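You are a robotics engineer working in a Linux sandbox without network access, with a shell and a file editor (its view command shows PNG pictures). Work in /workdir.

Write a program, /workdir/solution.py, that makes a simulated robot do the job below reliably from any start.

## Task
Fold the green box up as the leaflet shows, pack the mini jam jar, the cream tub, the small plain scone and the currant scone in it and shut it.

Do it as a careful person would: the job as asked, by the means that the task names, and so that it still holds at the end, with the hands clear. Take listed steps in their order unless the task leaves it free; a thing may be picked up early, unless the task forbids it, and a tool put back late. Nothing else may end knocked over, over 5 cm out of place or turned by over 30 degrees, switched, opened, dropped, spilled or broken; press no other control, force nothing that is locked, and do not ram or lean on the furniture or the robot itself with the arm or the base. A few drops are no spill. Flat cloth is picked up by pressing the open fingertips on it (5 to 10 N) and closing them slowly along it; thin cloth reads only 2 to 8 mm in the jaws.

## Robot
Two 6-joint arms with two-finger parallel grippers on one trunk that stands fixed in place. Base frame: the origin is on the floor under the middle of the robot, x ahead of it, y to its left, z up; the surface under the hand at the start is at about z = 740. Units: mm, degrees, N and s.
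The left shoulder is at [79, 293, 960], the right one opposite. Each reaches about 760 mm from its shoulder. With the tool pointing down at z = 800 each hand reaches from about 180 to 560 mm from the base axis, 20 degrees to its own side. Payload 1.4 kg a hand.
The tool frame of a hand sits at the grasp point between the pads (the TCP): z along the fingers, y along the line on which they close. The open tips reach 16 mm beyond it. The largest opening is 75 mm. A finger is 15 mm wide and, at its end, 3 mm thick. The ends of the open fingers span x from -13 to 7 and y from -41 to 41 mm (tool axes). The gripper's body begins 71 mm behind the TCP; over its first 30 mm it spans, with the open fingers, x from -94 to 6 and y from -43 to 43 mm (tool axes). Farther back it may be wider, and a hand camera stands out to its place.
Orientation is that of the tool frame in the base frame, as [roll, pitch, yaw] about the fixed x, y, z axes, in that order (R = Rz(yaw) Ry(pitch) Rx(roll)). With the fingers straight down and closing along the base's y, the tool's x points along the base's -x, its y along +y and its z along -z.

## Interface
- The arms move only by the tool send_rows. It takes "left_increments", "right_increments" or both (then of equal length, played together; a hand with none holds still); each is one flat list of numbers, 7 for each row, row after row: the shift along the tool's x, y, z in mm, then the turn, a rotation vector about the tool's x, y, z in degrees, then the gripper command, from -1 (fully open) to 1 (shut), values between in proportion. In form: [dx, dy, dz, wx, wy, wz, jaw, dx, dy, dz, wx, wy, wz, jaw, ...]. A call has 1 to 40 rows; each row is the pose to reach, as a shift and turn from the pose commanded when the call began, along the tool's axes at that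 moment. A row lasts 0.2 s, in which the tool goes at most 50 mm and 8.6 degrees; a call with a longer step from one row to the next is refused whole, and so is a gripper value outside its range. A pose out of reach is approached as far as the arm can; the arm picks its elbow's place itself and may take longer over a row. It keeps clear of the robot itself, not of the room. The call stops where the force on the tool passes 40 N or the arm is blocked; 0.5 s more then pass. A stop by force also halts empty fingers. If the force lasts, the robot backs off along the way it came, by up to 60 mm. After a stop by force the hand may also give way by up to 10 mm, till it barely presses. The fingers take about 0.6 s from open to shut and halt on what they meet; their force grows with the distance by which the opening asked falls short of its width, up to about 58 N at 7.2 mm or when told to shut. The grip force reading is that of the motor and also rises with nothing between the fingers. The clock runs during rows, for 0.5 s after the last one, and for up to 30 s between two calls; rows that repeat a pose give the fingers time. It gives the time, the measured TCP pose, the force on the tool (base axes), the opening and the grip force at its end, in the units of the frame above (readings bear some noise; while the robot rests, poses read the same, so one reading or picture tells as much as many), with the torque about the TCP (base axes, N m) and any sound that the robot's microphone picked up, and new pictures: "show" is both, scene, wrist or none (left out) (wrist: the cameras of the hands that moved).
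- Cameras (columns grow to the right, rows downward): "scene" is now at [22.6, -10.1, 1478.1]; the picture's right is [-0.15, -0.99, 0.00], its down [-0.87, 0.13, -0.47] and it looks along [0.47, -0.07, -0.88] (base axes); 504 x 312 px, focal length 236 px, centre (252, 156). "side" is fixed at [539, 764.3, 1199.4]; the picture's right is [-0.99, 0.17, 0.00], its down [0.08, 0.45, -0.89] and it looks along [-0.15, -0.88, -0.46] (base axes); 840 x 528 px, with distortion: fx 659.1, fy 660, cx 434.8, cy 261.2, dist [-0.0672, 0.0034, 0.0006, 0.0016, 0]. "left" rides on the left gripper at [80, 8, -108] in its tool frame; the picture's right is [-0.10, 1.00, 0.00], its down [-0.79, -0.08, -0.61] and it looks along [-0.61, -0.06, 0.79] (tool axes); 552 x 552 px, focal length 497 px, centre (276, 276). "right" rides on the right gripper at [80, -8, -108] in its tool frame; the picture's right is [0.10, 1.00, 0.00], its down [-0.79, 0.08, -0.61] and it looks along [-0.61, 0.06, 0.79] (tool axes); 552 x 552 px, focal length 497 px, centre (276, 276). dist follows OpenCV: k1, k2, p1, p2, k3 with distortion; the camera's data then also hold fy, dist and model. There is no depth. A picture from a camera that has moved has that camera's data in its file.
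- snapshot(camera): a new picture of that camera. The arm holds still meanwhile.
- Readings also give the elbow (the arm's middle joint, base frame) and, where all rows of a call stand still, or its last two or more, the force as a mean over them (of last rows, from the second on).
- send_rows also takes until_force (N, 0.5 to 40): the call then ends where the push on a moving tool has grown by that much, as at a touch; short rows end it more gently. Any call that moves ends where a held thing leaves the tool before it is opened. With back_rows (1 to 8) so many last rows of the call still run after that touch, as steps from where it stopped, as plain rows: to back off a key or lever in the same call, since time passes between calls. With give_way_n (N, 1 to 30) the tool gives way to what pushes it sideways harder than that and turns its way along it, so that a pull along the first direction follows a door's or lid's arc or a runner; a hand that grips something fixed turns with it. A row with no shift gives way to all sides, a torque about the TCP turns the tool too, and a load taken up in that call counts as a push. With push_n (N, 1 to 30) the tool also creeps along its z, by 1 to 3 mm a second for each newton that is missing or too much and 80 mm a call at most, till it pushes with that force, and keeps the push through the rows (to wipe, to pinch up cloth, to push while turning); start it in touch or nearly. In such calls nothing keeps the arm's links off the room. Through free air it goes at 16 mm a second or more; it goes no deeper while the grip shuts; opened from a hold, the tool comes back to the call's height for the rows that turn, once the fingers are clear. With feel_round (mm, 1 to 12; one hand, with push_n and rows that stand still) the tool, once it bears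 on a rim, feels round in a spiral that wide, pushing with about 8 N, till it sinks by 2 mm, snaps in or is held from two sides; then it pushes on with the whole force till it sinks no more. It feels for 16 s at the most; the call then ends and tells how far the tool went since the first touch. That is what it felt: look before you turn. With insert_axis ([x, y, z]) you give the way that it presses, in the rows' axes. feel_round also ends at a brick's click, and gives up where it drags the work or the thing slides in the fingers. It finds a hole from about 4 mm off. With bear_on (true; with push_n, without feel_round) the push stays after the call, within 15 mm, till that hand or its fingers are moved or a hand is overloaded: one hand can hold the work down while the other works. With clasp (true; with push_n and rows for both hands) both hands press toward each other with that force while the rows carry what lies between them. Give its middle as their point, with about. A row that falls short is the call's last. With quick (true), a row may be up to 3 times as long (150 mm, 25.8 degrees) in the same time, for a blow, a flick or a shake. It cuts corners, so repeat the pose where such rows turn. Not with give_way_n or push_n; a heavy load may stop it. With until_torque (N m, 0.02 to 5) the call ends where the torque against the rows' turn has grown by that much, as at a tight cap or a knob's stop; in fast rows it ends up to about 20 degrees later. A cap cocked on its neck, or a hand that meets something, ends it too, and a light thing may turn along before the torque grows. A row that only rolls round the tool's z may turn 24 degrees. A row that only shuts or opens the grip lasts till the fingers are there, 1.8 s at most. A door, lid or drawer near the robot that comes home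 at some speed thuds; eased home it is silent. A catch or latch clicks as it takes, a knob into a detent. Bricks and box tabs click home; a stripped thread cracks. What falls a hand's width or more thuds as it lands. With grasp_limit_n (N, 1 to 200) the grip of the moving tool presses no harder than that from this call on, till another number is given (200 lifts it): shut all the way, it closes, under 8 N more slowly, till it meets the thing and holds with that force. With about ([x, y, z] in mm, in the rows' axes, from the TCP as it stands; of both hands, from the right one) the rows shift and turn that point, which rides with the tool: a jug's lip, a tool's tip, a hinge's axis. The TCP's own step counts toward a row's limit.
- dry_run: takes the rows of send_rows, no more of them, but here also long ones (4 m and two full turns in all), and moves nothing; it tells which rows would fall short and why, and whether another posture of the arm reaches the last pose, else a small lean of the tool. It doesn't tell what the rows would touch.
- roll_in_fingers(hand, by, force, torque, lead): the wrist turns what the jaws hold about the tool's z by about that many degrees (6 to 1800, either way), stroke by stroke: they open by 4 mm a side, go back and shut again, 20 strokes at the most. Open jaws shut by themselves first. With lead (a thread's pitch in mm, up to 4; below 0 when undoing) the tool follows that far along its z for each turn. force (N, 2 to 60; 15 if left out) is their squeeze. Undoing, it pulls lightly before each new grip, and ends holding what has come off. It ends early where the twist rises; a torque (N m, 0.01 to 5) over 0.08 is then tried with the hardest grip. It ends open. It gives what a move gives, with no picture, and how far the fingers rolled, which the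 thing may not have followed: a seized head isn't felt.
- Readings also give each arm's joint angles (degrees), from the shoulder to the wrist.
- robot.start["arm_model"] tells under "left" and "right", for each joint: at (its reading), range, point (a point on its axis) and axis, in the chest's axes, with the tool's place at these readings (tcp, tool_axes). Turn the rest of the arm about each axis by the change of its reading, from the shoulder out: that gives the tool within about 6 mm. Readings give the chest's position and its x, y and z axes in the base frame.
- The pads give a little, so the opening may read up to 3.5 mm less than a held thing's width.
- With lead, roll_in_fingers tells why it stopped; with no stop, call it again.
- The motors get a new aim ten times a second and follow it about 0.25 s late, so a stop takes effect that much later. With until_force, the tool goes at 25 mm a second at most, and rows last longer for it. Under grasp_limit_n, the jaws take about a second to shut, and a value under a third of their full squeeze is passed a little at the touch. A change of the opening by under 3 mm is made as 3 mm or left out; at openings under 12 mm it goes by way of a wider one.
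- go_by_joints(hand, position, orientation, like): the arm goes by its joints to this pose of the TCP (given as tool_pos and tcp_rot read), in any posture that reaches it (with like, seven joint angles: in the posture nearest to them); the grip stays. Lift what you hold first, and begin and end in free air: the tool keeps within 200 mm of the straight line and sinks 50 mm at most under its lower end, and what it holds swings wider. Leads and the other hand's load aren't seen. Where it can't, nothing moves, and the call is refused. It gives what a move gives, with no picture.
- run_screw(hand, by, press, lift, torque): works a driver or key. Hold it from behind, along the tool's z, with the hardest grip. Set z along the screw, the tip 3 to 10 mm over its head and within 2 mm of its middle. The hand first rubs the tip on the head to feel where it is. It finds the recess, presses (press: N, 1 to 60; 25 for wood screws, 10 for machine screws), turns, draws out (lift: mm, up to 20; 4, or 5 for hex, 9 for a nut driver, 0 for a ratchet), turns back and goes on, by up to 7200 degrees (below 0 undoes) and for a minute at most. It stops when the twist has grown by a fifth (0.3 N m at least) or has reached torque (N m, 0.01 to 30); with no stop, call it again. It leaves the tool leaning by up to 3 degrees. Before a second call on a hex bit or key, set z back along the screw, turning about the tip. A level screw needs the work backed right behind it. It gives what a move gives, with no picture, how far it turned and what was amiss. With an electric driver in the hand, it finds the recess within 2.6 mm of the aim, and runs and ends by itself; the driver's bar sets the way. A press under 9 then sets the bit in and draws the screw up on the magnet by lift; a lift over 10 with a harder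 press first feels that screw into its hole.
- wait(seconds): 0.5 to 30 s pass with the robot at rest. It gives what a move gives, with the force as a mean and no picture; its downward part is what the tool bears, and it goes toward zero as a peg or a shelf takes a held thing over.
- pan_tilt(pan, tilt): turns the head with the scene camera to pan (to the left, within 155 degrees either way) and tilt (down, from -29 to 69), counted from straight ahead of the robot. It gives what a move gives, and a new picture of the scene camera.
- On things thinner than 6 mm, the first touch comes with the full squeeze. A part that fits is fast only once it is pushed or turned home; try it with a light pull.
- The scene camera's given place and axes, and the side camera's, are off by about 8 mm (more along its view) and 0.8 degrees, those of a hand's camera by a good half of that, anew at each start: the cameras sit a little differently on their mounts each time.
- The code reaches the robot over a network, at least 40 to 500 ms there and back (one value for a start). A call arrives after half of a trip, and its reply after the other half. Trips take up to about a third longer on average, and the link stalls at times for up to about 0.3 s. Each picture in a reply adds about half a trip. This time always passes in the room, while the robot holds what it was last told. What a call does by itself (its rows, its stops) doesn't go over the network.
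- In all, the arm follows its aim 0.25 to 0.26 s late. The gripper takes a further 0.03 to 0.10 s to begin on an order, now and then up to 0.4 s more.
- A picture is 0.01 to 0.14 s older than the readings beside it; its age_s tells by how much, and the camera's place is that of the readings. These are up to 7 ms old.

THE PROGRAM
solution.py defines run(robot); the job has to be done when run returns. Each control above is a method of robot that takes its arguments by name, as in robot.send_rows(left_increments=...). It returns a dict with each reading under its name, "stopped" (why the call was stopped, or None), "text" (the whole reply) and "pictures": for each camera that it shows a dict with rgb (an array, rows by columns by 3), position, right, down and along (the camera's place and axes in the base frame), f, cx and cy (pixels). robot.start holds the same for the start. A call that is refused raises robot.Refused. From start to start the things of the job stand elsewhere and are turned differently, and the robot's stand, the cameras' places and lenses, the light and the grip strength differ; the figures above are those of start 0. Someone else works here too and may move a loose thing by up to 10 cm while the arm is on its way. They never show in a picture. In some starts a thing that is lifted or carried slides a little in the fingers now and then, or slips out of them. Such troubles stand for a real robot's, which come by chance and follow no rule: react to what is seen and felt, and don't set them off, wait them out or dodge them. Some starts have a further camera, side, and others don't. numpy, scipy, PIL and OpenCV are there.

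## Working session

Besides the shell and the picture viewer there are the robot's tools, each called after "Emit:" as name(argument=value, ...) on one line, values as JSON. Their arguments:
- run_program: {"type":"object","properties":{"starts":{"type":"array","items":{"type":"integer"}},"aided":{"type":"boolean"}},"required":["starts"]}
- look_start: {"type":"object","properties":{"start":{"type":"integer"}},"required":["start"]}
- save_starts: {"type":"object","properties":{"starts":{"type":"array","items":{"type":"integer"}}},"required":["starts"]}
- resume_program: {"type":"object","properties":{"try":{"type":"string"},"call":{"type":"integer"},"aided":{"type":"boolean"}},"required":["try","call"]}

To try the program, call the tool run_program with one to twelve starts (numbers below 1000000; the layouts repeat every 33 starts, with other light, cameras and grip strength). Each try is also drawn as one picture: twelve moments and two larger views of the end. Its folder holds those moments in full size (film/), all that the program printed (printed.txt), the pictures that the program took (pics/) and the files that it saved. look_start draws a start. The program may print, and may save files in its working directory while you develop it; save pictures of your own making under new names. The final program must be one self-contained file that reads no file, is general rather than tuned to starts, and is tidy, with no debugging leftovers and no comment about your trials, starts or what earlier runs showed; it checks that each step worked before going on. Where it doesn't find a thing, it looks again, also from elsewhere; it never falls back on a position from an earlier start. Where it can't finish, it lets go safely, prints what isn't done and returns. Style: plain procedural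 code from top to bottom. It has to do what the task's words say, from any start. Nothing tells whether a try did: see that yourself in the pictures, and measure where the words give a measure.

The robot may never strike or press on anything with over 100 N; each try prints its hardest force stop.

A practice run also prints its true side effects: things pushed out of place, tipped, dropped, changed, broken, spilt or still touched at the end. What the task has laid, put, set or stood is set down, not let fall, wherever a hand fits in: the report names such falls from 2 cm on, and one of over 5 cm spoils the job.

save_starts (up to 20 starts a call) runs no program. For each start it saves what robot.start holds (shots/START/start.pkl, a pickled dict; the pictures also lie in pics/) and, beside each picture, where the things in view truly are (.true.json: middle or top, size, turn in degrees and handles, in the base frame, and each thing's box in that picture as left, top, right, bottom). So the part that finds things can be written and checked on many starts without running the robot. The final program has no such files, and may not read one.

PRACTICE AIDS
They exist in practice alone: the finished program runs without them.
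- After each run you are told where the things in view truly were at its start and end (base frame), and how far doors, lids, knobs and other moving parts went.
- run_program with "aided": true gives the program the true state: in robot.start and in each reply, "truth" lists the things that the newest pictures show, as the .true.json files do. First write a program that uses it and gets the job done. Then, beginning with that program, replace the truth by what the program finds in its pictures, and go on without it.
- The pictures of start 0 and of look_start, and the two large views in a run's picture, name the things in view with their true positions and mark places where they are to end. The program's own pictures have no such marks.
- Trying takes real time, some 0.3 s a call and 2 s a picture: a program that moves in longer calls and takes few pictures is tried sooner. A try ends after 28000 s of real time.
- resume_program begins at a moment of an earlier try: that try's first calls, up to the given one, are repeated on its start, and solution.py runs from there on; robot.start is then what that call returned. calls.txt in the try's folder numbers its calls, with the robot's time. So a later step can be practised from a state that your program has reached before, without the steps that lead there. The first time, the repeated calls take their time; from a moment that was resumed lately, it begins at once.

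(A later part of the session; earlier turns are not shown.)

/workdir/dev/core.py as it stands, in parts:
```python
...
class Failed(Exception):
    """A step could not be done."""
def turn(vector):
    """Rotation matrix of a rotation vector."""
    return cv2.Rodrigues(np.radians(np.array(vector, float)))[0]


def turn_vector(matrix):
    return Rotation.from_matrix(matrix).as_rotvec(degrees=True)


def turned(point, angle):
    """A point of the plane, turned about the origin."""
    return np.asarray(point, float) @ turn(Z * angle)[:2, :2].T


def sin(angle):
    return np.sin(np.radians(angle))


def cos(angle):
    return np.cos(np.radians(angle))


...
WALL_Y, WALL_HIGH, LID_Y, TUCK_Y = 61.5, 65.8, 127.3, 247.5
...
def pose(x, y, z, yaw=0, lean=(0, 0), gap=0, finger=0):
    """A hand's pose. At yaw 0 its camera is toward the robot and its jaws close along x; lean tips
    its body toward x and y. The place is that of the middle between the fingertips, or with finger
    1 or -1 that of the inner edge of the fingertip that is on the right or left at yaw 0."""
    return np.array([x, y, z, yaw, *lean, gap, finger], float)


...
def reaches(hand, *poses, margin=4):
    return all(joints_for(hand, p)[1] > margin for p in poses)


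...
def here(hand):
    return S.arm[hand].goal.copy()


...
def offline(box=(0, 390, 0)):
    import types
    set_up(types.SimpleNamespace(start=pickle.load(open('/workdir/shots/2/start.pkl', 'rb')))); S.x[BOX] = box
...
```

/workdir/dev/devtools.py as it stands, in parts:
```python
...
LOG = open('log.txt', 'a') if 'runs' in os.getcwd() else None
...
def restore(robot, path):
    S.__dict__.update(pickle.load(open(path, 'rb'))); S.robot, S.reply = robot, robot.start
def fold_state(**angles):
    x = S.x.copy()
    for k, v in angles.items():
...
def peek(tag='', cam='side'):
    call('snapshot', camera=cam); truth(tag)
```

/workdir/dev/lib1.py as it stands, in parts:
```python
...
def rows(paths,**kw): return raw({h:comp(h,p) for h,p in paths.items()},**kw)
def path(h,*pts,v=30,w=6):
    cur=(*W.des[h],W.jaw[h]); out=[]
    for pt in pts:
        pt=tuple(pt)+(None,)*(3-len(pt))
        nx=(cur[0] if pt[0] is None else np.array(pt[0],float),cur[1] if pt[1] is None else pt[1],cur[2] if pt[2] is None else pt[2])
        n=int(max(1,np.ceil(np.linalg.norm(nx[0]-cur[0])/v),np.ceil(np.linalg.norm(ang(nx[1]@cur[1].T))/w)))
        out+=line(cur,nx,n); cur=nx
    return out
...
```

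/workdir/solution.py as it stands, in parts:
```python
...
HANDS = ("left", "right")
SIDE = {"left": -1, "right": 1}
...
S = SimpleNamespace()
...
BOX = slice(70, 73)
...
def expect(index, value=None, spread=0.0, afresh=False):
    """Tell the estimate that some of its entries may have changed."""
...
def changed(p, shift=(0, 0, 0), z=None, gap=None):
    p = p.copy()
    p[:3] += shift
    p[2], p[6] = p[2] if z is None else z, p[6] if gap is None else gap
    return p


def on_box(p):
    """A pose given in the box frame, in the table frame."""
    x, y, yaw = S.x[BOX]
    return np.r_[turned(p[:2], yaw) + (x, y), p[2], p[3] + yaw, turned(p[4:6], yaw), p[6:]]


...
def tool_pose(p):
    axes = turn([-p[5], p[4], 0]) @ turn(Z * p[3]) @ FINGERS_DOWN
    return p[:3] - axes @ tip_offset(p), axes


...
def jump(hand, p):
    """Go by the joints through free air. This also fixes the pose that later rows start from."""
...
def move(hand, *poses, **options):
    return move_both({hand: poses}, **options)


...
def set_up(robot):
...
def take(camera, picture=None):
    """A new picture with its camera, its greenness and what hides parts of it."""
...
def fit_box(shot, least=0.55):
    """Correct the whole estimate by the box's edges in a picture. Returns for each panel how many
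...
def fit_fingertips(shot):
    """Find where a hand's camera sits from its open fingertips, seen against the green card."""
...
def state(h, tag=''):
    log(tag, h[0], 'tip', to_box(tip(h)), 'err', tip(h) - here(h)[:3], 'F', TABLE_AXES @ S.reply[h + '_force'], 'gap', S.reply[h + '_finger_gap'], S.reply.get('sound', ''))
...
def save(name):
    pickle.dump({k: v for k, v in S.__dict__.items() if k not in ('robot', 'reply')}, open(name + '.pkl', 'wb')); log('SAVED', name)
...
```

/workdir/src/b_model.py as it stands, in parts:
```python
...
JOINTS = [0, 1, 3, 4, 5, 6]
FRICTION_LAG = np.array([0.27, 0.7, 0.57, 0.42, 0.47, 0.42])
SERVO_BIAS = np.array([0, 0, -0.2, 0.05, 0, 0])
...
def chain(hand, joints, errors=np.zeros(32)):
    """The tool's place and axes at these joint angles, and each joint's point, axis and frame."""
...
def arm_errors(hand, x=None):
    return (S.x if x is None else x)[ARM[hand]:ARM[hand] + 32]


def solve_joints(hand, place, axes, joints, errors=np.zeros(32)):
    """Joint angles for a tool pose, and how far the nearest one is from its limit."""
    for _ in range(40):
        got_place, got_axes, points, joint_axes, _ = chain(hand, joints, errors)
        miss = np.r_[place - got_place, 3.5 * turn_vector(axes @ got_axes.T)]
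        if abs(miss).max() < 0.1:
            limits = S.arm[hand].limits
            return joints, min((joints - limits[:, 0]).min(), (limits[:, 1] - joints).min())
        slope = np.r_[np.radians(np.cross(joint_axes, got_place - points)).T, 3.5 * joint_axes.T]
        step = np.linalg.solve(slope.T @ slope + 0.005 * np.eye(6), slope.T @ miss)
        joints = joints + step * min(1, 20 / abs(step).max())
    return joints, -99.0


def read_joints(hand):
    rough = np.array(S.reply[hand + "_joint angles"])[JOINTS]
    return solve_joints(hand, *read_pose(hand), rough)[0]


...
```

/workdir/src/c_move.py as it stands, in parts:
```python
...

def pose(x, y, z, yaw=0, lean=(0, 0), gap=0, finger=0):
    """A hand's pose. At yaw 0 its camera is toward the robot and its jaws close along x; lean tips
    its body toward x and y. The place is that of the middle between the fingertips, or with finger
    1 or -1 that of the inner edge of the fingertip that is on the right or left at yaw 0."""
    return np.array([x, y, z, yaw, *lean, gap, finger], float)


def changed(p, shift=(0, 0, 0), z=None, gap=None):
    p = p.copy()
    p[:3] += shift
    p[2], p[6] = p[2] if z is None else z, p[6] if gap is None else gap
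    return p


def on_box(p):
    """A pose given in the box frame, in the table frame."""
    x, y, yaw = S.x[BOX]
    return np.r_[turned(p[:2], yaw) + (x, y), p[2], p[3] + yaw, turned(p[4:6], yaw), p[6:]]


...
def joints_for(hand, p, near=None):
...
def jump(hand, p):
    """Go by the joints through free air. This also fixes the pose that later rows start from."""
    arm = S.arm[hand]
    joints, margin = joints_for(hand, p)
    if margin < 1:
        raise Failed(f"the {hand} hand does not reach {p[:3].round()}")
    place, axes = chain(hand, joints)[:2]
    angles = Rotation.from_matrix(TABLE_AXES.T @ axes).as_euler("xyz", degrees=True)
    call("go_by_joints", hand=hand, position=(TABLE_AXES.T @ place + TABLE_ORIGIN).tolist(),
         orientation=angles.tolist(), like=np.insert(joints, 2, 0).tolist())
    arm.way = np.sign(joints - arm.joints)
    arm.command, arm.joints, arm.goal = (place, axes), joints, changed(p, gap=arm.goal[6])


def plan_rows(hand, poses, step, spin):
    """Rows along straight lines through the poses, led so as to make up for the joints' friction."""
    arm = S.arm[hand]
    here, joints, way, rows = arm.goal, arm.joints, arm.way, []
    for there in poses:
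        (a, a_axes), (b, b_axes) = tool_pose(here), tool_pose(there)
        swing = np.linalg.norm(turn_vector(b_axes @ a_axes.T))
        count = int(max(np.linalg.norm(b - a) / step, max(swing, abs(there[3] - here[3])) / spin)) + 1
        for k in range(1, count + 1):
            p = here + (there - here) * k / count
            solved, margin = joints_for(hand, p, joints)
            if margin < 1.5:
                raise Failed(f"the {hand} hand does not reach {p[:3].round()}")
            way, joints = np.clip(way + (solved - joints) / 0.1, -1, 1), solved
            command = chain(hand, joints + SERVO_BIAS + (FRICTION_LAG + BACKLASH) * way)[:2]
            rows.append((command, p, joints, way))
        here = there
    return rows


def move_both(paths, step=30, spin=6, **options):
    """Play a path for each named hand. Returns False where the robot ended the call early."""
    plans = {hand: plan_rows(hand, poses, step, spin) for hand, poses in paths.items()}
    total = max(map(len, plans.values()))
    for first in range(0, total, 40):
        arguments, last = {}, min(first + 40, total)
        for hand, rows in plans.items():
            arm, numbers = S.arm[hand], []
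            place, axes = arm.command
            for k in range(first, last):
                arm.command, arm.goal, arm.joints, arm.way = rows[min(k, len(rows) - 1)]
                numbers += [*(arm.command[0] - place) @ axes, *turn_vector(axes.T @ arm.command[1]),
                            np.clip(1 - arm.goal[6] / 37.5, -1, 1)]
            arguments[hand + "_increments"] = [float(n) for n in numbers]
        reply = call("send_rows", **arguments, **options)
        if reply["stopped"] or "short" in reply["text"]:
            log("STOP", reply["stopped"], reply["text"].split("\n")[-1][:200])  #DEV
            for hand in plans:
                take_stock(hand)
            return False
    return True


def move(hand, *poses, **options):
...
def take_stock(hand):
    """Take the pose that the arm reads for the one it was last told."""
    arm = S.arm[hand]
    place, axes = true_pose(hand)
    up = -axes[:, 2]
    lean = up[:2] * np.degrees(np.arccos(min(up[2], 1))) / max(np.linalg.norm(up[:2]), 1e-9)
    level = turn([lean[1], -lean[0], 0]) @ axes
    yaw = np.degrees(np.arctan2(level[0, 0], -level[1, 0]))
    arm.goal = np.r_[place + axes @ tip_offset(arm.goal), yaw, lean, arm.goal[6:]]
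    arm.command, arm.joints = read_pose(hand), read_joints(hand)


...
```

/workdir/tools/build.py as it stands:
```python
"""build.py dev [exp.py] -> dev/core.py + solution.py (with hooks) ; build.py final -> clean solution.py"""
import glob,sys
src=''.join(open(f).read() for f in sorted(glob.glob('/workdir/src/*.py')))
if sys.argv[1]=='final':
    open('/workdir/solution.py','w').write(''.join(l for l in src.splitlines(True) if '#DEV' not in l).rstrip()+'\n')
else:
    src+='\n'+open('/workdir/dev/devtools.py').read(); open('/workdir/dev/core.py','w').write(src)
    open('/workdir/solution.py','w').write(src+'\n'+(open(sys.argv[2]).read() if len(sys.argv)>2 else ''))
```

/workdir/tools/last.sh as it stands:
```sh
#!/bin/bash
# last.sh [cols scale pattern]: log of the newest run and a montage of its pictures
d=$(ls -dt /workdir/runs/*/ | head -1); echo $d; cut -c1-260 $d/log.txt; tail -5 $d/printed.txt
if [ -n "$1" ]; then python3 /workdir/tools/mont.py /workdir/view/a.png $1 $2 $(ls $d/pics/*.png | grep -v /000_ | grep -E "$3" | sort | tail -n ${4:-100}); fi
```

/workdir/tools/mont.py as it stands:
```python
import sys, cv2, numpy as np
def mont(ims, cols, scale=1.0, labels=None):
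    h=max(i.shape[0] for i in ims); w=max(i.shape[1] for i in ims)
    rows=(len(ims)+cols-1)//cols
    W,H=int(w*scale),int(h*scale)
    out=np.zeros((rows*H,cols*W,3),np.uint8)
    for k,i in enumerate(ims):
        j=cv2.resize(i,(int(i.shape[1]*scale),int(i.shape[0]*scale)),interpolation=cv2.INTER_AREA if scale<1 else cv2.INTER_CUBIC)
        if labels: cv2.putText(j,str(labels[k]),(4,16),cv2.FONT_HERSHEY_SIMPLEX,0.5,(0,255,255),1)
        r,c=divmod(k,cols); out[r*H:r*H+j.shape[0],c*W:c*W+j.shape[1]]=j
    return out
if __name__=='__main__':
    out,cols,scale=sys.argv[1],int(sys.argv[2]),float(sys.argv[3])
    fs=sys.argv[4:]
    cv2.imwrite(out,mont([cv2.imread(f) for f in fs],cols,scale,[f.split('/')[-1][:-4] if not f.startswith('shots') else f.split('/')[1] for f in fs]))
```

Emit:
run_program(starts=[2], aided=true)

```text
start 2: the program crashed; ended at 3 s after 2 calls; force stops 0; side effects: none; picture: runs/016_start2/film.png
truly, at the start (base frame, mm): green box middle [388.0, -44.0, 742.0], turned -90.0 degrees; mini jam jar middle [568.0, -282.0, 761.0], turned -25.0 degrees; green box inside top [392.0, -44.0, 743.0], turned -90.0 degrees; cream tub middle [515.0, -431.0, 757.0], turned -10.0 degrees; small plain scone middle [658.0, 192.0, 758.0], turned 87.0 degrees; currant scone middle [363.0, 282.0, 758.0], turned 44.0 degrees; green box right front ear middle [295.0, -171.0, 742.0], turned to -0.0 degrees (shut 90.0, open 0.0); green box left front ear middle [295.0, 84.0, 742.0], turned to -0.0 degrees (shut 90.0, open 0.0); green box right outer wall middle [389.0, -180.0, 742.0], turned to 0.0 degrees (shut 90.0, open 0.0); green box right wall top middle [389.0, -216.0, 742.0], turned to -0.0 degrees (shut 90.0,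 open 0.0); green box right inner wall middle [389.0, -252.0, 742.0], turned to -0.0 degrees (shut 90.0, open 0.0); green box front wall middle [294.0, -44.0, 742.0], turned to -0.0 degrees (shut 90.0, open 0.0); green box left outer wall middle [388.0, 93.0, 742.0], turned to 0.0 degrees (shut 90.0, open 0.0); green box right back ear middle [482.0, -171.0, 742.0], turned to -0.0 degrees (shut 90.0, open 0.0); green box left wall top middle [388.0, 129.0, 742.0], turned to -0.0 degrees (shut 90.0, open 0.0); green box left inner wall middle [388.0, 165.0, 742.0], turned to -0.0 degrees (shut 90.0, open 0.0)
truly, at the end (base frame, mm): green box middle [388.0, -44.0, 742.0], turned -90.0 degrees; mini jam jar middle [568.0, -282.0, 761.0], turned -25.0 degrees; green box inside top [392.0, -44.0, 743.0], turned -90.0 degrees; cream tub middle [515.0, -431.0, 757.0], turned -10.0 degrees; small plain scone middle [658.0, 192.0, 758.0], turned 87.0 degrees; currant scone middle [363.0, 282.0, 758.0], turned 44.0 degrees; striped candy cane middle [399.0, 384.0, 786.0], turned -90.0 degrees; gingerbread fence middle [399.0, 468.0, 770.0], turned -90.0 degrees; pointed fir biscuit middle [449.0, 422.0, 791.0], turned -90.0 degrees; red door biscuit middle [399.0, 551.0, 777.0], turned -90.0 degrees; green box right inner wall middle [389.0, -252.0, 742.0], turned to -0.0 degrees (shut 90.0, open 0.0); flat-topped fir biscuit middle [449.0, 518.0, 785.0], turned -90.0 degrees; gingerbread chimney middle [499.0, 387.0, 784.0], turned -90.0 degrees; green box right wall top middle [389.0, -216.0, 742.0], turned to -0.0 degrees (shut 90.0, open 0.0); green box right front ear middle [295.0, -171.0, 742.0], turned to -0.0 degrees (shut 90.0, open 0.0); gingerbread side wall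 middle [499.0, 501.0, 784.0], turned -90.0 degrees
truly, parts that move: green box right front ear turns from 90 (shut) to 0 (open) degrees: -0 at the start, -0 to -0 on the way, -0 at the end; green box left front ear turns from 90 (shut) to 0 (open) degrees: -0 at the start, -0 to -0 on the way, -0 at the end; green box right outer wall turns from 90 (shut) to 0 (open) degrees: 0 at the start, 0 to 0 on the way, 0 at the end; green box right wall top turns from 90 (shut) to 0 (open) degrees: -0 at the start, -0 to -0 on the way, -0 at the end; green box right inner wall turns from 90 (shut) to 0 (open) degrees: -0 at the start, -0 to -0 on the way, -0 at the end; green box front wall turns from 90 (shut) to 0 (open) degrees: -0 at the start, -0 to -0 on the way, -0 at the end; green box left outer wall turns from 90 (shut) to 0 (open) degrees: 0 at the start, 0 to 0 on the way, 0 at the end; green box right back ear turns from 90 (shut) to 0 (open) degrees: -0 at the start, -0 to -0 on the way, -0 at the end
Traceback (most recent call last):
  File "solution.py", line 718, in run
    move(h,on_box(viewpoint(tg,hh,yaw,lean)),step=45,spin=8)
    ~~~~^^^^^^^^^^^^^^^^^^^^^^^^^^^^^^^^^^^^^^^^^^^^^^^^^^^^
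  File "solution.py", line 381, in move
    return move_both({hand: poses}, **options)
  File "solution.py", line 359, in move_both
    plans = {hand: plan_rows(hand, poses, step, spin) for hand, poses in paths.items()}
                   ~~~~~~~~~^^^^^^^^^^^^^^^^^^^^^^^^^
  File "solution.py", line 349, in plan_rows
    raise Failed(f"the {hand} hand does not reach {p[:3].round()}")
<run_path>.Failed: the left hand does not reach [ 44. 384. 150.]
```

```bash
cd /workdir; tools/last.sh
```

```text
/workdir/runs/016_start2/
    plans = {hand: plan_rows(hand, poses, step, spin) for hand, poses in paths.items()}
                   ~~~~~~~~~^^^^^^^^^^^^^^^^^^^^^^^^^
  File "solution.py", line 349, in plan_rows
    raise Failed(f"the {hand} hand does not reach {p[:3].round()}")
<run_path>.Failed: the left hand does not reach [ 44. 384. 150.]
```

```bash
cd /workdir; cat > tools/t.py <<'EOF'
import sys,time; sys.path.insert(0,'/workdir/dev')
from core import *
offline()
print('reach r (min..max) by height, lean toward shoulder; yaw 0 rel. radial / yaw 90')
for z in (0,60,120,180,240):
    row=[]
    for lean in (-15,0,10,20,30,45):
        o=[]
        for yaw in (0,90):
            ok=[r for r in range(100,760,10) if reaches('right',pose(300,60+r,z,yaw,(0,-lean)))]
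            o.append(f'{ok[0]}-{ok[-1]}' if ok else '-')
        row.append(f'{lean}: '+'/'.join(o))
    print(z,' | '.join(row))
EOF
python3 tools/t.py
```

```text
reach r (min..max) by height, lean toward shoulder; yaw 0 rel. radial / yaw 90
0 -15: 100-410/100-450 | 0: 100-480/110-530 | 10: 120-530/160-570 | 20: 170-570/200-620 | 30: 210-620/250-660 | 45: 280-680/290-710
60 -15: 100-400/100-430 | 0: 100-480/100-520 | 10: 100-520/100-570 | 20: 100-570/160-610 | 30: 170-610/220-650 | 45: 260-680/300-710
120 -15: 100-360/100-390 | 0: 100-450/100-500 | 10: 100-510/100-550 | 20: 100-550/100-600 | 30: 100-600/100-640 | 45: 150-670/100-700
180 -15: 100-290/100-310 | 0: 100-410/100-450 | 10: 100-480/100-520 | 20: 100-530/100-580 | 30: 100-580/100-620 | 45: 120-650/130-690
240 -15: -/- | 0: 120-320/160-370 | 10: 100-420/130-470 | 20: 100-490/120-550 | 30: 100-550/120-600 | 45: 100-620/140-670
```

```bash
cd /workdir; cat > dev/fake.py <<'EOF'
"""kinematic stand-in to check reach of an experiment before a real try"""
import sys; sys.path.insert(0,'/workdir/dev')
import pickle,numpy as np,runpy,os,types
os.chdir('/workdir/view'); G=runpy.run_path('/workdir/solution.py'); g=G['run'].__globals__; S=g['S']
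st=pickle.load(open('/workdir/shots/2/start.pkl','rb')); st['truth']=[dict(name='green box',centre=[388,-44,742],yaw=-90,tilt=0)]
def call(name,**kw):
    S.calls+=1
    if name=='send_rows':
        for h in g['HANDS']:
            if h+'_increments' in kw:
                a=np.r_[[np.zeros(7)],np.reshape(kw[h+'_increments'],(-1,7))]
                if np.linalg.norm(np.diff(a[:,:3],axis=0),axis=1).max()>50: print('LONG ROW',S.calls)
                r=[g['turn'](v) for v in a[:,3:6]]
                if max(np.linalg.norm(g['turn_vector'](p.T@q)) for p,q in zip(r,r[1:]))>8.6: print('BIG TURN',S.calls)
        sp=[g['body_spheres'](h,S.arm[h].joints,S.arm[h].goal[6]) for h in g['HANDS']]; c=g['clear_arms'](*sp)
        if c<10: print('ARMS',S.calls,c)
    return dict(stopped=None,text='',pictures=st['pictures'])
g.update(call=call,take=lambda *a,**k:None,fit_box=lambda *a,**k:{},fit_fingertips=lambda s:False,state=lambda *a:0,truth=lambda *a:0,save=lambda n:0,estimate=lambda *a:0,read_joints=lambda h:getattr(S.arm[h],'joints',np.array(st[h+'_joint angles'])[g['JOINTS']]))
g['run'](types.SimpleNamespace(start=st)); print('fake ok',S.calls)
EOF
cat > exp/e1.py <<'EOF'
def viewpoint(hand, target, height, yaw, lean=(0, 0), gap=75):
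    for extra in range(0, 50, 5):
        inward = S.arm[hand].links[0][:2] - target
        p = pose(*target, 0, yaw, lean + extra * inward / np.linalg.norm(inward), gap)
        sight = tool_pose(p)[1] @ (-78, 0, 124)
        p = changed(p, sight * height / sight[2])
        if reaches(hand, p, margin=7):
            return p
def run(robot):
    set_up(robot)
    b=[t for t in robot.start['truth'] if t['name']=='green box'][0]
    expect(BOX,[-b['centre'][1],b['centre'][0],b['yaw']+90],[12,12,2])
    for h in HANDS: jump(h,pose(SIDE[h]*380,260,200,SIDE[h]*-20,gap=75))
    for h in HANDS:
        s=SIDE[h]
        for tg,hh,yaw,lean in (((0,90),150,0,(0,0)),((s*60,20),110,s*70,(0,0)),((s*110,60),90,0,(s*20,-10)),((0,0),80,s*100,(0,-15)),((s*80,150),100,-s*30,(s*10,-25))):
            move(h,viewpoint(h,on_box(pose(*tg,0))[:2],hh,yaw,lean),step=45,spin=8)
            shot=take(h)
            if not S.arm[h].mounted and fit_fingertips(shot): shot=take(h)
            fit_box(shot)
        move(h,pose(s*330,280,200,0,gap=75),step=45,spin=8)
    save('a')
    for h in HANDS:
        s=SIDE[h]
        for p in (pose(s*60,0,20,0,(0,-10)),pose(s*260,0,20,0,(s*15,0)),pose(0,-100,20,s*90,(0,-15))):
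            move(h,on_box(changed(p,z=60)),on_box(p)); state(h,'hover')
            move(h,on_box(changed(p,z=-12)),step=8); state(h,'touch')
            move(h,on_box(changed(p,z=60)))
        move(h,pose(s*330,280,200,0,gap=75),step=45,spin=8)
EOF
python3 tools/build.py dev exp/e1.py; python3 dev/fake.py 2>&1 | tail -4
```

```text
BIG TURN 13
BIG TURN 24
BIG TURN 34
fake ok 34
```

```bash
cd /workdir; python3 - <<'EOF'
s=open('src/c_move.py').read()
s=s.replace("""            rows.append((command, p, joints, way))
""","""            last = rows[-1][0] if rows else arm.command
            shift, swing = command[0] - last[0], turn_vector(command[1] @ last[1].T)
            parts = int(max(np.linalg.norm(shift) / 49, np.linalg.norm(swing) / 8.5)) + 1
            rows += [((last[0] + shift * i / parts, turn(swing * i / parts) @ last[1]), p, joints, way)
                     for i in range(1, parts + 1)]
""")
open('src/c_move.py','w').write(s)
EOF
sed -i 's/step=45,spin=8/step=40,spin=7/g' exp/e1.py; python3 tools/build.py dev exp/e1.py; python3 dev/fake.py 2>&1 | tail -4
```

```text
fake ok 34
```

Emit:
run_program(starts=[2], aided=true)

```text
start 2: the program ran to its end; ended at 103 s after 46 calls; force stops 0; side effects: none; picture: runs/017_start2/film.png
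truly, at the start (base frame, mm): green box middle [388.0, -44.0, 742.0], turned -90.0 degrees; mini jam jar middle [568.0, -282.0, 761.0], turned -25.0 degrees; green box inside top [392.0, -44.0, 743.0], turned -90.0 degrees; cream tub middle [515.0, -431.0, 757.0], turned -10.0 degrees; small plain scone middle [658.0, 192.0, 758.0], turned 87.0 degrees; currant scone middle [363.0, 282.0, 758.0], turned 44.0 degrees; green box right front ear middle [295.0, -171.0, 742.0], turned to -0.0 degrees (shut 90.0, open 0.0); green box left front ear middle [295.0, 84.0, 742.0], turned to -0.0 degrees (shut 90.0, open 0.0); green box right outer wall middle [389.0, -180.0, 742.0], turned to 0.0 degrees (shut 90.0, open 0.0); green box right wall top middle [389.0, -216.0, 742.0], turned to -0.0 degrees (shut 90.0, open 0.0); green box right inner wall middle [389.0, -252.0, 742.0], turned to -0.0 degrees (shut 90.0, open 0.0); green box front wall middle [294.0, -44.0, 742.0], turned to -0.0 degrees (shut 90.0, open 0.0); green box left outer wall middle [388.0, 93.0, 742.0], turned to 0.0 degrees (shut 90.0, open 0.0); green box right back ear middle [482.0, -171.0, 742.0], turned to -0.0 degrees (shut 90.0, open 0.0); green box left wall top middle [388.0, 129.0, 742.0], turned to -0.0 degrees (shut 90.0, open 0.0); green box left inner wall middle [388.0, 165.0, 742.0], turned to -0.0 degrees (shut 90.0, open 0.0)
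truly, at the end (base frame, mm): green box middle [388.0, -44.0, 741.0], turned -90.0 degrees; mini jam jar middle [568.0, -282.0, 761.0], turned -25.0 degrees; green box inside top [392.0, -44.0, 743.0], turned -90.0 degrees; cream tub middle [515.0, -431.0, 757.0], turned -10.0 degrees; small plain scone middle [658.0, 192.0, 758.0], turned 87.0 degrees; currant scone middle [363.0, 282.0, 758.0], turned 44.0 degrees; striped candy cane middle [399.0, 384.0, 786.0], turned -90.0 degrees; green box right inner wall middle [389.0, -252.0, 742.0], turned to -0.0 degrees (shut 90.0, open 0.0); gingerbread fence middle [399.0, 468.0, 770.0], turned -90.0 degrees; pointed fir biscuit middle [449.0, 422.0, 791.0], turned -90.0 degrees; green box right front ear middle [295.0, -171.0, 742.0], turned to 0.0 degrees (shut 90.0, open 0.0); green box right wall top middle [389.0, -216.0, 742.0], turned to -0.0 degrees (shut 90.0, open 0.0); green box right outer wall middle [389.0, -180.0, 742.0], turned to 0.0 degrees (shut 90.0, open 0.0); gingerbread chimney middle [499.0, 387.0, 784.0], turned -90.0 degrees; green box left inner wall middle [388.0, 165.0, 742.0], turned to -0.0 degrees (shut 90.0, open 0.0); red door biscuit middle [399.0, 551.0, 777.0], turned -90.0 degrees
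truly, parts that move: green box right front ear turns from 90 (shut) to 0 (open) degrees: -0 at the start, -0 to -0 on the way, 0 at the end; green box left front ear turns from 90 (shut) to 0 (open) degrees: -0 at the start, -0 to -0 on the way, 0 at the end; green box right outer wall turns from 90 (shut) to 0 (open) degrees: 0 at the start, 0 to 0 on the way, 0 at the end; green box right wall top turns from 90 (shut) to 0 (open) degrees: -0 at the start, -0 to -0 on the way, -0 at the end; green box right inner wall turns from 90 (shut) to 0 (open) degrees: -0 at the start, -0 to -0 on the way, -0 at the end; green box front wall turns from 90 (shut) to 0 (open) degrees: -0 at the start, -0 to 0.2 on the way, 0 at the end; green box left outer wall turns from 90 (shut) to 0 (open) degrees: 0 at the start, 0 to 0 on the way, 0 at the end; green box right back ear turns from 90 (shut) to 0 (open) degrees: -0 at the start, -0 to -0 on the way, 0 at the end
```

```bash
cd /workdir; tools/last.sh
```

```text
/workdir/runs/017_start2/
#4 fingertips left [136.2 241.  418.7 212. ] [ 0.   0.8 -0.2 -1.4] [-0.9 -0.1  8.8 -0.3  0.   0.6]
#5 fit left 146/181 [ 2.3  0.9 -6.8  3.9  0.1 -1.8 -4.1  8.7  0.4]
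#7 fit left 230/239 [ 0.6 -2.6  2.2 -0.2 -0.2  0.2 -1.4 -3.3  0.1]
#9 fit left 168/193 [-2.8  2.4 -0.3  0.5  0.1 -0.9  0.7  2.1 -0.9]
#11 fit left 108/114 [ 1.8 -2.1  0.2 -0.1 -0.2 -0.   1.9  0.4  0.2]
#13 fit left 133/157 [-1.  -0.5 -0.  -0.1 -0.2  0.1  0.1 -0.   0.1]
#16 fingertips right [140.2 207.  407.2 229. ] [ 0.   0.2 -0.1 -0.1] [ 2.7  0.7 -0.4 -0.1  0.   0. ]
#17 fit right 158/178 [-12.1   1.3  -7.5   3.4   1.3  -3.2  -0.6   3.5   0.3]
#19 fit right 216/226 [-1.5  0.4  4.5 -0.7 -0.2 -0.2  0.8 -1.2 -0.1]
#21 fit right 175/200 [ 0.7 -0.1  0.1 -0.   0.2 -0.2  0.1  0.6  0. ]
#23 fit right 89/90 [ 0.2 -2.1 -0.2 -0.1 -0.   0.1 -0.8 -0.7 -0.1]
#25 fit right 140/163 [ 1.3 -0.4 -0.2 -0.2  0.   0.  -0.1 -0.1 -0. ]
#26 SAVED a
#27 hover l tip [-58.1   0.7  21.3] err [1.9 0.7 1.3] F [-1.   0.4  1.3] gap 0.0 
#28 touch l tip [-58.8   0.2   4.3] err [ 1.2  0.2 16.3] F [-1.9 -0.5  8.8] gap 0.0 
#30 hover l tip [-262.2    1.    18.8] err [-2.2  1.  -1.2] F [ 0.5 -1.3  2.6] gap 0.0 
#31 touch l tip [-261.7    0.3    1.9] err [-1.7  0.3 13.9] F [-0.7  0.7 10. ] gap 0.0 
#33 hover l tip [   1.1 -100.1   21.4] err [ 1.1 -0.1  1.4] F [-0.5 -1.3  1.3] gap 0.0 
#34 touch l tip [   0.4 -100.     4.1] err [ 0.4 -0.  16.1] F [-1.8 -1.7  8.5] gap 0.0 
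#37 hover r tip [59.2 -1.5 20.9] err [-0.8 -1.5  0.9] F [0.5 0.9 0.7] gap 0.0 
#38 touch r tip [59.2 -1.2  4. ] err [-0.8 -1.2 16. ] F [ 1.7 -3.  10.5] gap 0.0 
#40 hover r tip [261.5  -1.1  20.3] err [ 1.5 -1.1  0.3] F [-1.2  0.4  1.8] gap 0.0 
#41 touch r tip [261.4   0.    1.8] err [ 1.4  0.  13.8] F [ 0.7 -3.2  8.9] gap 0.0 
#43 hover r tip [   0.2 -101.1   21.2] err [ 0.2 -1.1  1.2] F [0.4 0.3 2.9] gap 0.0 
#44 touch r tip [   1.6 -100.4    4.4] err [ 1.6 -0.3 16.4] F [ 1.5 -4.1 13.6] gap 0.0 
```

```bash
cd /workdir; cat > exp/e2.py <<'EOF'
def hold(hand, p, depth=30):
    move(hand, on_box(changed(p, z=70)), on_box(changed(p, z=12)))
    move(hand, on_box(changed(p, z=3 - depth)), step=10)
def arc_y(p, y0, a):
    "turn the place of pose p about the crease along x at y0"
    q = p.copy(); r, h = p[1] - y0, p[2] - 1.5
    q[1], q[2] = y0 + r * cos(a) - h * sin(a), 1.5 + r * sin(a) + h * cos(a); return q
def run(robot):
    restore(robot,'/workdir/runs/017_start2/a.pkl')
    hold('left',pose(-60,-30,0,0,(-20,-30)),35); state('left','hold'); save('b')
    p=pose(147,200,0,0,(15,-20),40,1)
    move('right',on_box(changed(p,(12,0,60))),on_box(changed(p,(10,0,10))))
    move('right',on_box(changed(p,(10,0,-3))),on_box(changed(p,(-12,0,-2))),step=5); state('right','pushed')
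    for a in (5,10,15,20,25,30):
        move('right',on_box(arc_y(changed(p,(-12,0,1.5)),WALL_Y,a)),step=5); state('right',a); peek()
    move('right',changed(here('right'),(30,0,0))); peek('released')
EOF
python3 tools/build.py dev exp/e2.py; python3 dev/fake.py 2>&1 | tail -4
```

```text
fake ok 44
```

Emit:
resume_program(try="017_start2", call=26, aided=true)

```text
start 2: the program ran to its end; ended at 80 s after 18 calls; force stops 0; side effects: tea box is still touched; picture: runs/018_start2/film.png
truly, at the start (base frame, mm): green box middle [388.0, -44.0, 742.0], turned -90.0 degrees; mini jam jar middle [568.0, -282.0, 761.0], turned -25.0 degrees; green box inside top [392.0, -44.0, 743.0], turned -90.0 degrees; cream tub middle [515.0, -431.0, 757.0], turned -10.0 degrees; small plain scone middle [658.0, 192.0, 758.0], turned 87.0 degrees; currant scone middle [363.0, 282.0, 758.0], turned 44.0 degrees; green box right front ear middle [295.0, -171.0, 742.0], turned to -0.0 degrees (shut 90.0, open 0.0); green box left front ear middle [295.0, 84.0, 742.0], turned to -0.0 degrees (shut 90.0, open 0.0); green box right outer wall middle [389.0, -180.0, 742.0], turned to 0.0 degrees (shut 90.0, open 0.0); green box right wall top middle [389.0, -216.0, 742.0], turned to -0.0 degrees (shut 90.0, open 0.0); green box right inner wall middle [389.0, -252.0, 742.0], turned to -0.0 degrees (shut 90.0, open 0.0); green box front wall middle [294.0, -44.0, 742.0], turned to -0.0 degrees (shut 90.0, open 0.0); green box left outer wall middle [388.0, 93.0, 742.0], turned to 0.0 degrees (shut 90.0, open 0.0); green box right back ear middle [482.0, -171.0, 742.0], turned to -0.0 degrees (shut 90.0, open 0.0); green box left wall top middle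 [388.0, 129.0, 742.0], turned to -0.0 degrees (shut 90.0, open 0.0); green box left inner wall middle [388.0, 165.0, 742.0], turned to -0.0 degrees (shut 90.0, open 0.0)
truly, at the end (base frame, mm): green box middle [414.0, -68.0, 741.0], turned -90.0 degrees; mini jam jar middle [568.0, -282.0, 761.0], turned -25.0 degrees; green box inside top [418.0, -68.0, 743.0], turned -90.0 degrees; cream tub middle [515.0, -431.0, 757.0], turned -10.0 degrees; small plain scone middle [658.0, 192.0, 758.0], turned 87.0 degrees; currant scone middle [363.0, 282.0, 758.0], turned 44.0 degrees; green box left outer wall middle [413.0, 68.0, 741.0], turned to 0.0 degrees (shut 90.0, open 0.0); green box left front ear middle [320.0, 58.0, 742.0], turned to 0.0 degrees (shut 90.0, open 0.0); green box front wall middle [320.0, -69.0, 742.0], turned to 0.2 degrees (shut 90.0, open 0.0); green box right lid wing middle [604.0, -183.0, 742.0], turned to -0.0 degrees (shut 90.0, open 0.0); green box right back ear middle [509.0, -195.0, 742.0], turned to 0.0 degrees (shut 90.0, open 0.0); green box left wall top middle [413.0, 104.0, 742.0], turned to -0.0 degrees (shut 90.0, open 0.0); green box left back ear middle [507.0, 60.0, 742.0], turned to 0.1 degrees (shut 90.0, open 0.0); green box back wall middle [509.0, -68.0, 742.0], turned to -0.0 degrees (shut 90.0, open 0.0); green box left inner wall middle [413.0, 140.0, 742.0], turned to -0.0 degrees (shut 90.0, open 0.0); green box lid middle [602.0, -67.0, 742.0], turned to -0.0 degrees (shut 90.0, open 0.0)
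truly, parts that move: green box right front ear turns from 90 (shut) to 0 (open) degrees: -0 at the start, -0 to -0 on the way, -0 at the end; green box left front ear turns from 90 (shut) to 0 (open) degrees: -0 at the start, -0 to -0 on the way, 0 at the end; green box right outer wall turns from 90 (shut) to 0 (open) degrees: 0 at the start, 0 to 0.1 on the way, 0.1 at the end; green box right wall top turns from 90 (shut) to 0 (open) degrees: -0 at the start, -0 to -0 on the way, -0 at the end; green box right inner wall turns from 90 (shut) to 0 (open) degrees: -0 at the start, -0 to -0 on the way, -0 at the end; green box front wall turns from 90 (shut) to 0 (open) degrees: -0 at the start, -0 to 0.2 on the way, 0.2 at the end; green box left outer wall turns from 90 (shut) to 0 (open) degrees: 0 at the start, 0 to 0 on the way, 0 at the end; green box right back ear turns from 90 (shut) to 0 (open) degrees: -0 at the start, -0 to -0 on the way, 0 at the end
```

```bash
cd /workdir; tools/last.sh 2 0.7 side 4
```

```text
/workdir/runs/018_start2/
#28 hold l tip [-36.4  -4.6   3.9] err [23.6 25.4 35.9] F [-3.7 -7.  13.3] gap 0.0 
#28 SAVED b
#30 pushed r tip [141.2 201.6   5.4] err [6.2 1.6 7.4] F [  3.9 -10.7   3.2] gap 40.0 
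#31 5 r tip [137.4 199.    9.9] err [ 2.4 -0.5 -3.6] F [ 0.   2.7 -1.7] gap 40.0 
#32  TRUTH  (68.0, 414.0, 741.0, 0.0, 0)
#33 10 r tip [136.9 196.7  20.8] err [ 1.9 -1.2 -4.7] F [-0.3  4.3 -0.9] gap 40.0 
#34  TRUTH  (68.0, 414.0, 741.0, 0.0, 0)
#35 15 r tip [137.1 194.6  31.6] err [ 2.1 -0.7 -5.8] F [-0.8  4.3 -1.7] gap 40.0 
#36  TRUTH  (68.0, 414.0, 741.0, 0.0, 0)
#37 20 r tip [137.  191.3  44.4] err [ 2.  -0.4 -4.5] F [-1.4  6.6 -0.8] gap 40.0 
#38  TRUTH  (68.0, 414.0, 741.0, 0.0, 0)
#39 25 r tip [137.2 186.9  56.8] err [ 2.2 -0.1 -3.2] F [-1.   4.7 -0.4] gap 40.0 
#40  TRUTH  (68.0, 414.0, 741.0, 0.0, 0)
#41 30 r tip [137.5 180.8  66.6] err [ 2.5 -0.6 -4.2] F [-0.1  4.9 -2.4] gap 40.0 
#42  TRUTH  (68.0, 414.0, 741.0, 0.0, 0)
#44 released TRUTH  (68.0, 414.0, 741.0, 0.0, 0)
```

View /workdir/view/a.png

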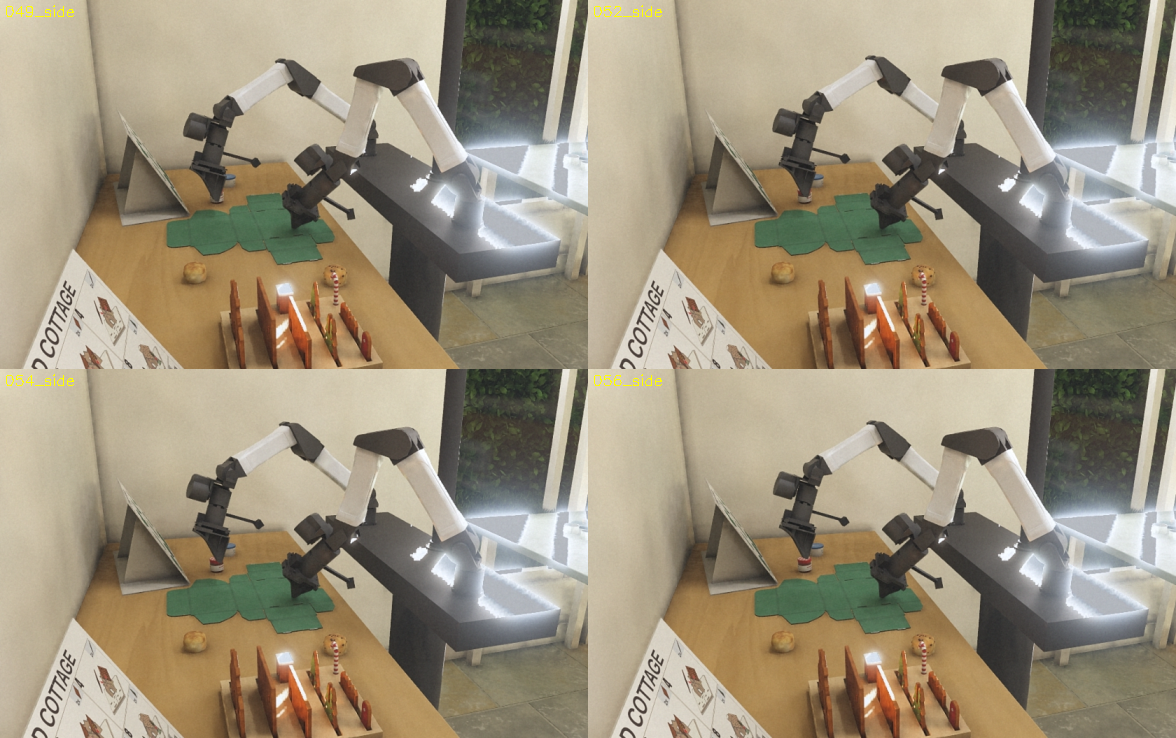

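```bash
cd /workdir; python3 - <<'EOF'
s=open('src/c_move.py').read()
s=s.replace('''def pose(x, y, z, yaw=0, lean=(0, 0), gap=0, finger=0):''','''def pose(x, y, z, yaw=0, lean=(0, 0), gap=0, finger=0, push=(0, 0, 0)):''')
s=s.replace('''that is on the right or left at yaw 0."""
    return np.array([x, y, z, yaw, *lean, gap, finger], float)''','''that is on the right or left at yaw 0.
    push is the force in N with which that point is to bear on what it meets there."""
    return np.array([x, y, z, yaw, *lean, gap, finger, *push], float)''')
s=s.replace('''def changed(p, shift=(0, 0, 0), z=None, gap=None):
    p = p.copy()
    p[:3] += shift
''','''def changed(p, shift=(0, 0, 0), z=None, gap=None, push=(0, 0, 0)):
    p = p.copy()
    p[:3] += shift
    p[8:] = push
''')
s=s.replace('''    return np.r_[turned(p[:2], yaw) + (x, y), p[2], p[3] + yaw, turned(p[4:6], yaw), p[6:]]''','''    return np.r_[turned(p[:2], yaw) + (x, y), p[2], p[3] + yaw, turned(p[4:6], yaw), p[6:8],
                 turned(p[8:10], yaw), p[10]]''')
s=s.replace('''    arm.way = np.sign(joints - arm.joints)
    arm.command, arm.joints, arm.goal = (place, axes), joints, changed(p, gap=arm.goal[6])''','''    arm.way = np.sign(joints - arm.joints)
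    arm.command, arm.joints, arm.goal = (place, axes), joints, changed(p, gap=arm.goal[6])''')
s=s.replace('''        count = int(max(np.linalg.norm(b - a) / step, max(swing, abs(there[3] - here[3])) / spin)) + 1
''','''        length = np.linalg.norm(b - a) + 2.5 * np.linalg.norm(there[8:] - here[8:])
        count = int(max(length / step, max(swing, abs(there[3] - here[3])) / spin)) + 1
''')
s=s.replace('''            solved, margin = joints_for(hand, p, joints)
            if margin < 1.5:
                raise Failed(f"the {hand} hand does not reach {p[:3].round()}")
''','''            solved, margin = joints_for(hand, p, joints)
            points, axes = chain(hand, solved, arm_errors(hand))[2:4]
            solved = solved + np.degrees(np.cross(axes, p[:3] - points) @ p[8:] / STIFFNESS)
            if min(margin, joint_margin(hand, solved)) < 1.5:
                raise Failed(f"the {hand} hand does not reach {p[:3].round()}")
''')
s=s.replace("yaw, lean, arm.goal[6:]]","yaw, lean, arm.goal[6:8], 0, 0, 0]")
s=s.replace('''            return False
    return True
''','''            return False
    note_move(plans)  #DEV
    return True
''')
open('src/c_move.py','w').write(s)
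s=open('src/b_model.py').read()
s=s.replace('''            limits = S.arm[hand].limits
            return joints, min((joints - limits[:, 0]).min(), (limits[:, 1] - joints).min())
''','''            return joints, joint_margin(hand, joints)
''')
s=s.replace('''def solve_joints(''','''def joint_margin(hand, joints):
    limits = S.arm[hand].limits
    return min((joints - limits[:, 0]).min(), (limits[:, 1] - joints).min())


def solve_joints(''')
s=s.replace("FRICTION_LAG =","STIFFNESS = np.array([80, 80, 80, 10, 10, 10]) * 1000.0\nFRICTION_LAG =")
open('src/b_model.py','w').write(s)
s=open('dev/devtools.py').read()
s=s.replace("S.robot, S.reply = robot, robot.start\n","S.robot, S.reply = robot, robot.start\n    for a in S.arm.values(): a.goal = np.r_[a.goal, np.zeros(11 - len(a.goal))]\n")
s+='''
def note_move(plans):
    if LOG is None: return
    with open('moves.txt', 'a') as f:
        for h in plans:
            a = S.arm[h]; c = solve_joints(h, *a.command, a.joints)[0]
            print(SIDE[h], *np.r_[a.goal, a.joints, c, read_joints(h), a.way, S.reply[h + '_force']].round(3), file=f)
'''
open('dev/devtools.py','w').write(s)
s=open('dev/fake.py').read().replace("[[np.zeros(7)]","[[np.zeros(7)]")
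EOF
cat > exp/e2.py <<'EOF'
def hold(hand, p, force=15):
    move(hand, on_box(changed(p, z=70)), on_box(changed(p, z=12)))
    move(hand, on_box(changed(p, z=3)), on_box(changed(p, z=3, push=(0,0,-force))), step=8)
def arc_y(p, y0, a):
    "turn the place of pose p about the crease along x at y0"
    q = p.copy(); r, h = p[1] - y0, p[2] - 1.5
    q[1], q[2] = y0 + r * cos(a) - h * sin(a), 1.5 + r * sin(a) + h * cos(a); return q
def run(robot):
    restore(robot,'/workdir/runs/017_start2/a.pkl')
    hold('left',pose(-60,-30,0,0,(-20,-30)),15); state('left','hold'); save('b')
    p=pose(147.4,200,0,0,(15,-20),40,1)
    move('right',on_box(changed(p,(12,0,60))),on_box(changed(p,(7,0,10))))
    move('right',on_box(changed(p,(7,0,2),push=(0,0,-1))),on_box(changed(p,(0,0,2),push=(-4,0,-.5))),step=5); state('right','pushed'); peek()
    for a in (5,10,20,30):
        move('right',on_box(arc_y(changed(p,(0,0,2),push=(-4,0,1)),WALL_Y,a)),step=5); state('right',a); peek()
    move('right',changed(here('right'),(30,0,0))); peek('released')
EOF
python3 tools/build.py dev exp/e2.py
```

```text
(no output)
```

Emit:
resume_program(try="017_start2", call=26, aided=true)

```text
start 2: the program ran to its end; ended at 78 s after 15 calls; force stops 0; side effects: tea box is still touched; picture: runs/019_start2/film.png
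truly, at the start (base frame, mm): green box middle [388.0, -44.0, 742.0], turned -90.0 degrees; mini jam jar middle [568.0, -282.0, 761.0], turned -25.0 degrees; green box inside top [392.0, -44.0, 743.0], turned -90.0 degrees; cream tub middle [515.0, -431.0, 757.0], turned -10.0 degrees; small plain scone middle [658.0, 192.0, 758.0], turned 87.0 degrees; currant scone middle [363.0, 282.0, 758.0], turned 44.0 degrees; green box right front ear middle [295.0, -171.0, 742.0], turned to -0.0 degrees (shut 90.0, open 0.0); green box left front ear middle [295.0, 84.0, 742.0], turned to -0.0 degrees (shut 90.0, open 0.0); green box right outer wall middle [389.0, -180.0, 742.0], turned to 0.0 degrees (shut 90.0, open 0.0); green box right wall top middle [389.0, -216.0, 742.0], turned to -0.0 degrees (shut 90.0, open 0.0); green box right inner wall middle [389.0, -252.0, 742.0], turned to -0.0 degrees (shut 90.0, open 0.0); green box front wall middle [294.0, -44.0, 742.0], turned to -0.0 degrees (shut 90.0, open 0.0); green box left outer wall middle [388.0, 93.0, 742.0], turned to 0.0 degrees (shut 90.0, open 0.0); green box right back ear middle [482.0, -171.0, 742.0], turned to -0.0 degrees (shut 90.0, open 0.0); green box left wall top middle [388.0, 129.0, 742.0], turned to -0.0 degrees (shut 90.0, open 0.0); green box left inner wall middle [388.0, 165.0, 742.0], turned to -0.0 degrees (shut 90.0, open 0.0)
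truly, at the end (base frame, mm): green box middle [392.0, -42.0, 741.0], turned -88.0 degrees; mini jam jar middle [568.0, -282.0, 761.0], turned -25.0 degrees; green box inside top [396.0, -42.0, 743.0], turned -88.0 degrees; cream tub middle [515.0, -431.0, 757.0], turned -10.0 degrees; small plain scone middle [658.0, 192.0, 758.0], turned 87.0 degrees; currant scone middle [363.0, 282.0, 758.0], turned 44.0 degrees; green box left outer wall middle [386.0, 95.0, 742.0], turned to 0.0 degrees (shut 90.0, open 0.0); green box left front ear middle [294.0, 82.0, 742.0], turned to 0.0 degrees (shut 90.0, open 0.0); green box front wall middle [298.0, -46.0, 742.0], turned to 0.0 degrees (shut 90.0, open 0.0); green box right lid wing middle [585.0, -151.0, 742.0], turned to -0.0 degrees (shut 90.0, open 0.0); green box left wall top middle [385.0, 131.0, 742.0], turned to -0.0 degrees (shut 90.0, open 0.0); green box right back ear middle [490.0, -165.0, 742.0], turned to 0.0 degrees (shut 90.0, open 0.0); green box left back ear middle [480.0, 89.0, 741.0], turned to 0.0 degrees (shut 90.0, open 0.0); green box back wall middle [487.0, -38.0, 742.0], turned to -0.0 degrees (shut 90.0, open 0.0); green box left inner wall middle [383.0, 167.0, 742.0], turned to -0.0 degrees (shut 90.0, open 0.0); green box right wall top middle [399.0, -214.0, 742.0], turned to -0.0 degrees (shut 90.0, open 0.0)
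truly, parts that move: green box right front ear turns from 90 (shut) to 0 (open) degrees: -0 at the start, -0 to -0 on the way, 0 at the end; green box left front ear turns from 90 (shut) to 0 (open) degrees: -0 at the start, -0 to -0 on the way, 0 at the end; green box right outer wall turns from 90 (shut) to 0 (open) degrees: 0 at the start, 0 to 0 on the way, 0 at the end; green box right wall top turns from 90 (shut) to 0 (open) degrees: -0 at the start, -0 to -0 on the way, -0 at the end; green box right inner wall turns from 90 (shut) to 0 (open) degrees: -0 at the start, -0 to -0 on the way, -0 at the end; green box front wall turns from 90 (shut) to 0 (open) degrees: -0 at the start, -0 to -0 on the way, 0 at the end; green box left outer wall turns from 90 (shut) to 0 (open) degrees: 0 at the start, 0 to 0 on the way, 0 at the end; green box right back ear turns from 90 (shut) to 0 (open) degrees: -0 at the start, -0 to -0 on the way, 0 at the end
```

```bash
cd /workdir; tools/last.sh
```

```text
/workdir/runs/019_start2/
#28 STOP None head pan, tilt: [-6.8, 50.0]
#28 hold l tip [-64.2 -31.8   2.9] err [0. 0. 0.] F [-0.5 -1.2 16.7] gap 0.0 
#28 SAVED b
#30 pushed r tip [141.  202.1   3.7] err [-6.4  2.1  1.7] F [ 5.7 -8.9  1.3] gap 40.1 
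#31  TRUTH  (42.0, 391.0, 741.0, 2.0, 0)
#32 5 r tip [117.  201.1  23.2] err [-30.4   1.6   9.1] F [-0.3  3.3 -0.5] gap 40.0 
#33  TRUTH  (42.0, 392.0, 741.0, 2.0, 0)
#34 10 r tip [115.5 197.1  31.4] err [-31.9  -0.7   5.4] F [-0.3  3.  -0.7] gap 40.0 
#35  TRUTH  (42.0, 392.0, 741.0, 2.0, 0)
#36 20 r tip [116.3 191.3  55.4] err [-31.1  -0.2   6. ] F [ 0.1  0.5 -0.7] gap 40.0 
#37  TRUTH  (42.0, 392.0, 741.0, 2.0, 0)
#38 30 r tip [117.3 181.8  76.7] err [-30.1   0.6   5.5] F [ 0.3  6.6 -0.4] gap 40.0 
#39  TRUTH  (42.0, 392.0, 741.0, 2.0, 0)
#41 released TRUTH  (42.0, 392.0, 741.0, 2.0, 0)
```

```bash
cd /workdir; sed -i 's/reply\["text"\].split("\\n")\[-1\]\[:200\])/[l for l in reply["text"].split("\\n") if "short" in l])/' src/c_move.py; grep -n STOP src/c_move.py; cat > exp/lib.py <<'EOF'
def hold(hand, p, force=15):
    move(hand, on_box(changed(p, z=70)), on_box(changed(p, z=12)))
    move(hand, on_box(changed(p, z=3)), on_box(changed(p, z=3, push=(0,0,-force))), step=8)
def arc_y(p, y0, a):
    "turn the place of pose p about the crease along x at y0"
    q = p.copy(); r, h = p[1] - y0, p[2] - 1.5
    q[1], q[2] = y0 + r * cos(a) - h * sin(a), 1.5 + r * sin(a) + h * cos(a); return q
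def arc_x(p, x0, a):
    s = np.sign(x0); q = p.copy(); r, h = s * (p[0] - x0), p[2] - 1.5
    q[0], q[2] = x0 + s * (r * cos(a) - h * sin(a)), 1.5 + r * sin(a) + h * cos(a); return q
EOF
cat > tools/x.sh <<'EOF'
#!/bin/bash
# x.sh exp.py : build dev solution with exp/lib.py + exp
cd /workdir; cat exp/lib.py $1 > /tmp/exp.py; python3 tools/build.py dev /tmp/exp.py
EOF
chmod +x tools/x.sh; cat > exp/e2.py <<'EOF'
def run(robot):
    restore(robot,'/workdir/runs/017_start2/a.pkl')
    hold('left',pose(-60,20,0,0,(-20,-30)),20); state('left','hold'); save('b')
    p=pose(147.4,200,0,0,(10,-20),40,1)
    move('right',on_box(changed(p,(12,0,60))),on_box(changed(p,(7,0,10))))
    move('right',on_box(changed(p,(7,0,2),push=(0,0,-2))),step=5); state('right','down'); peek('','right')
    move('right',on_box(changed(p,(0,0,2),push=(-3,0,-2))),step=5); state('right','pushed'); peek('','right')
    for z in (0,3,6,10,14,20,26):
        move('right',on_box(changed(p,(0,0,2+z),push=(-3,0,0))),step=2); state('right',z); peek('','right')
EOF
tools/x.sh exp/e2.py
```

```text
124:            log("STOP", reply["stopped"], [l for l in reply["text"].split("\n") if "short" in l])  #DEV
```

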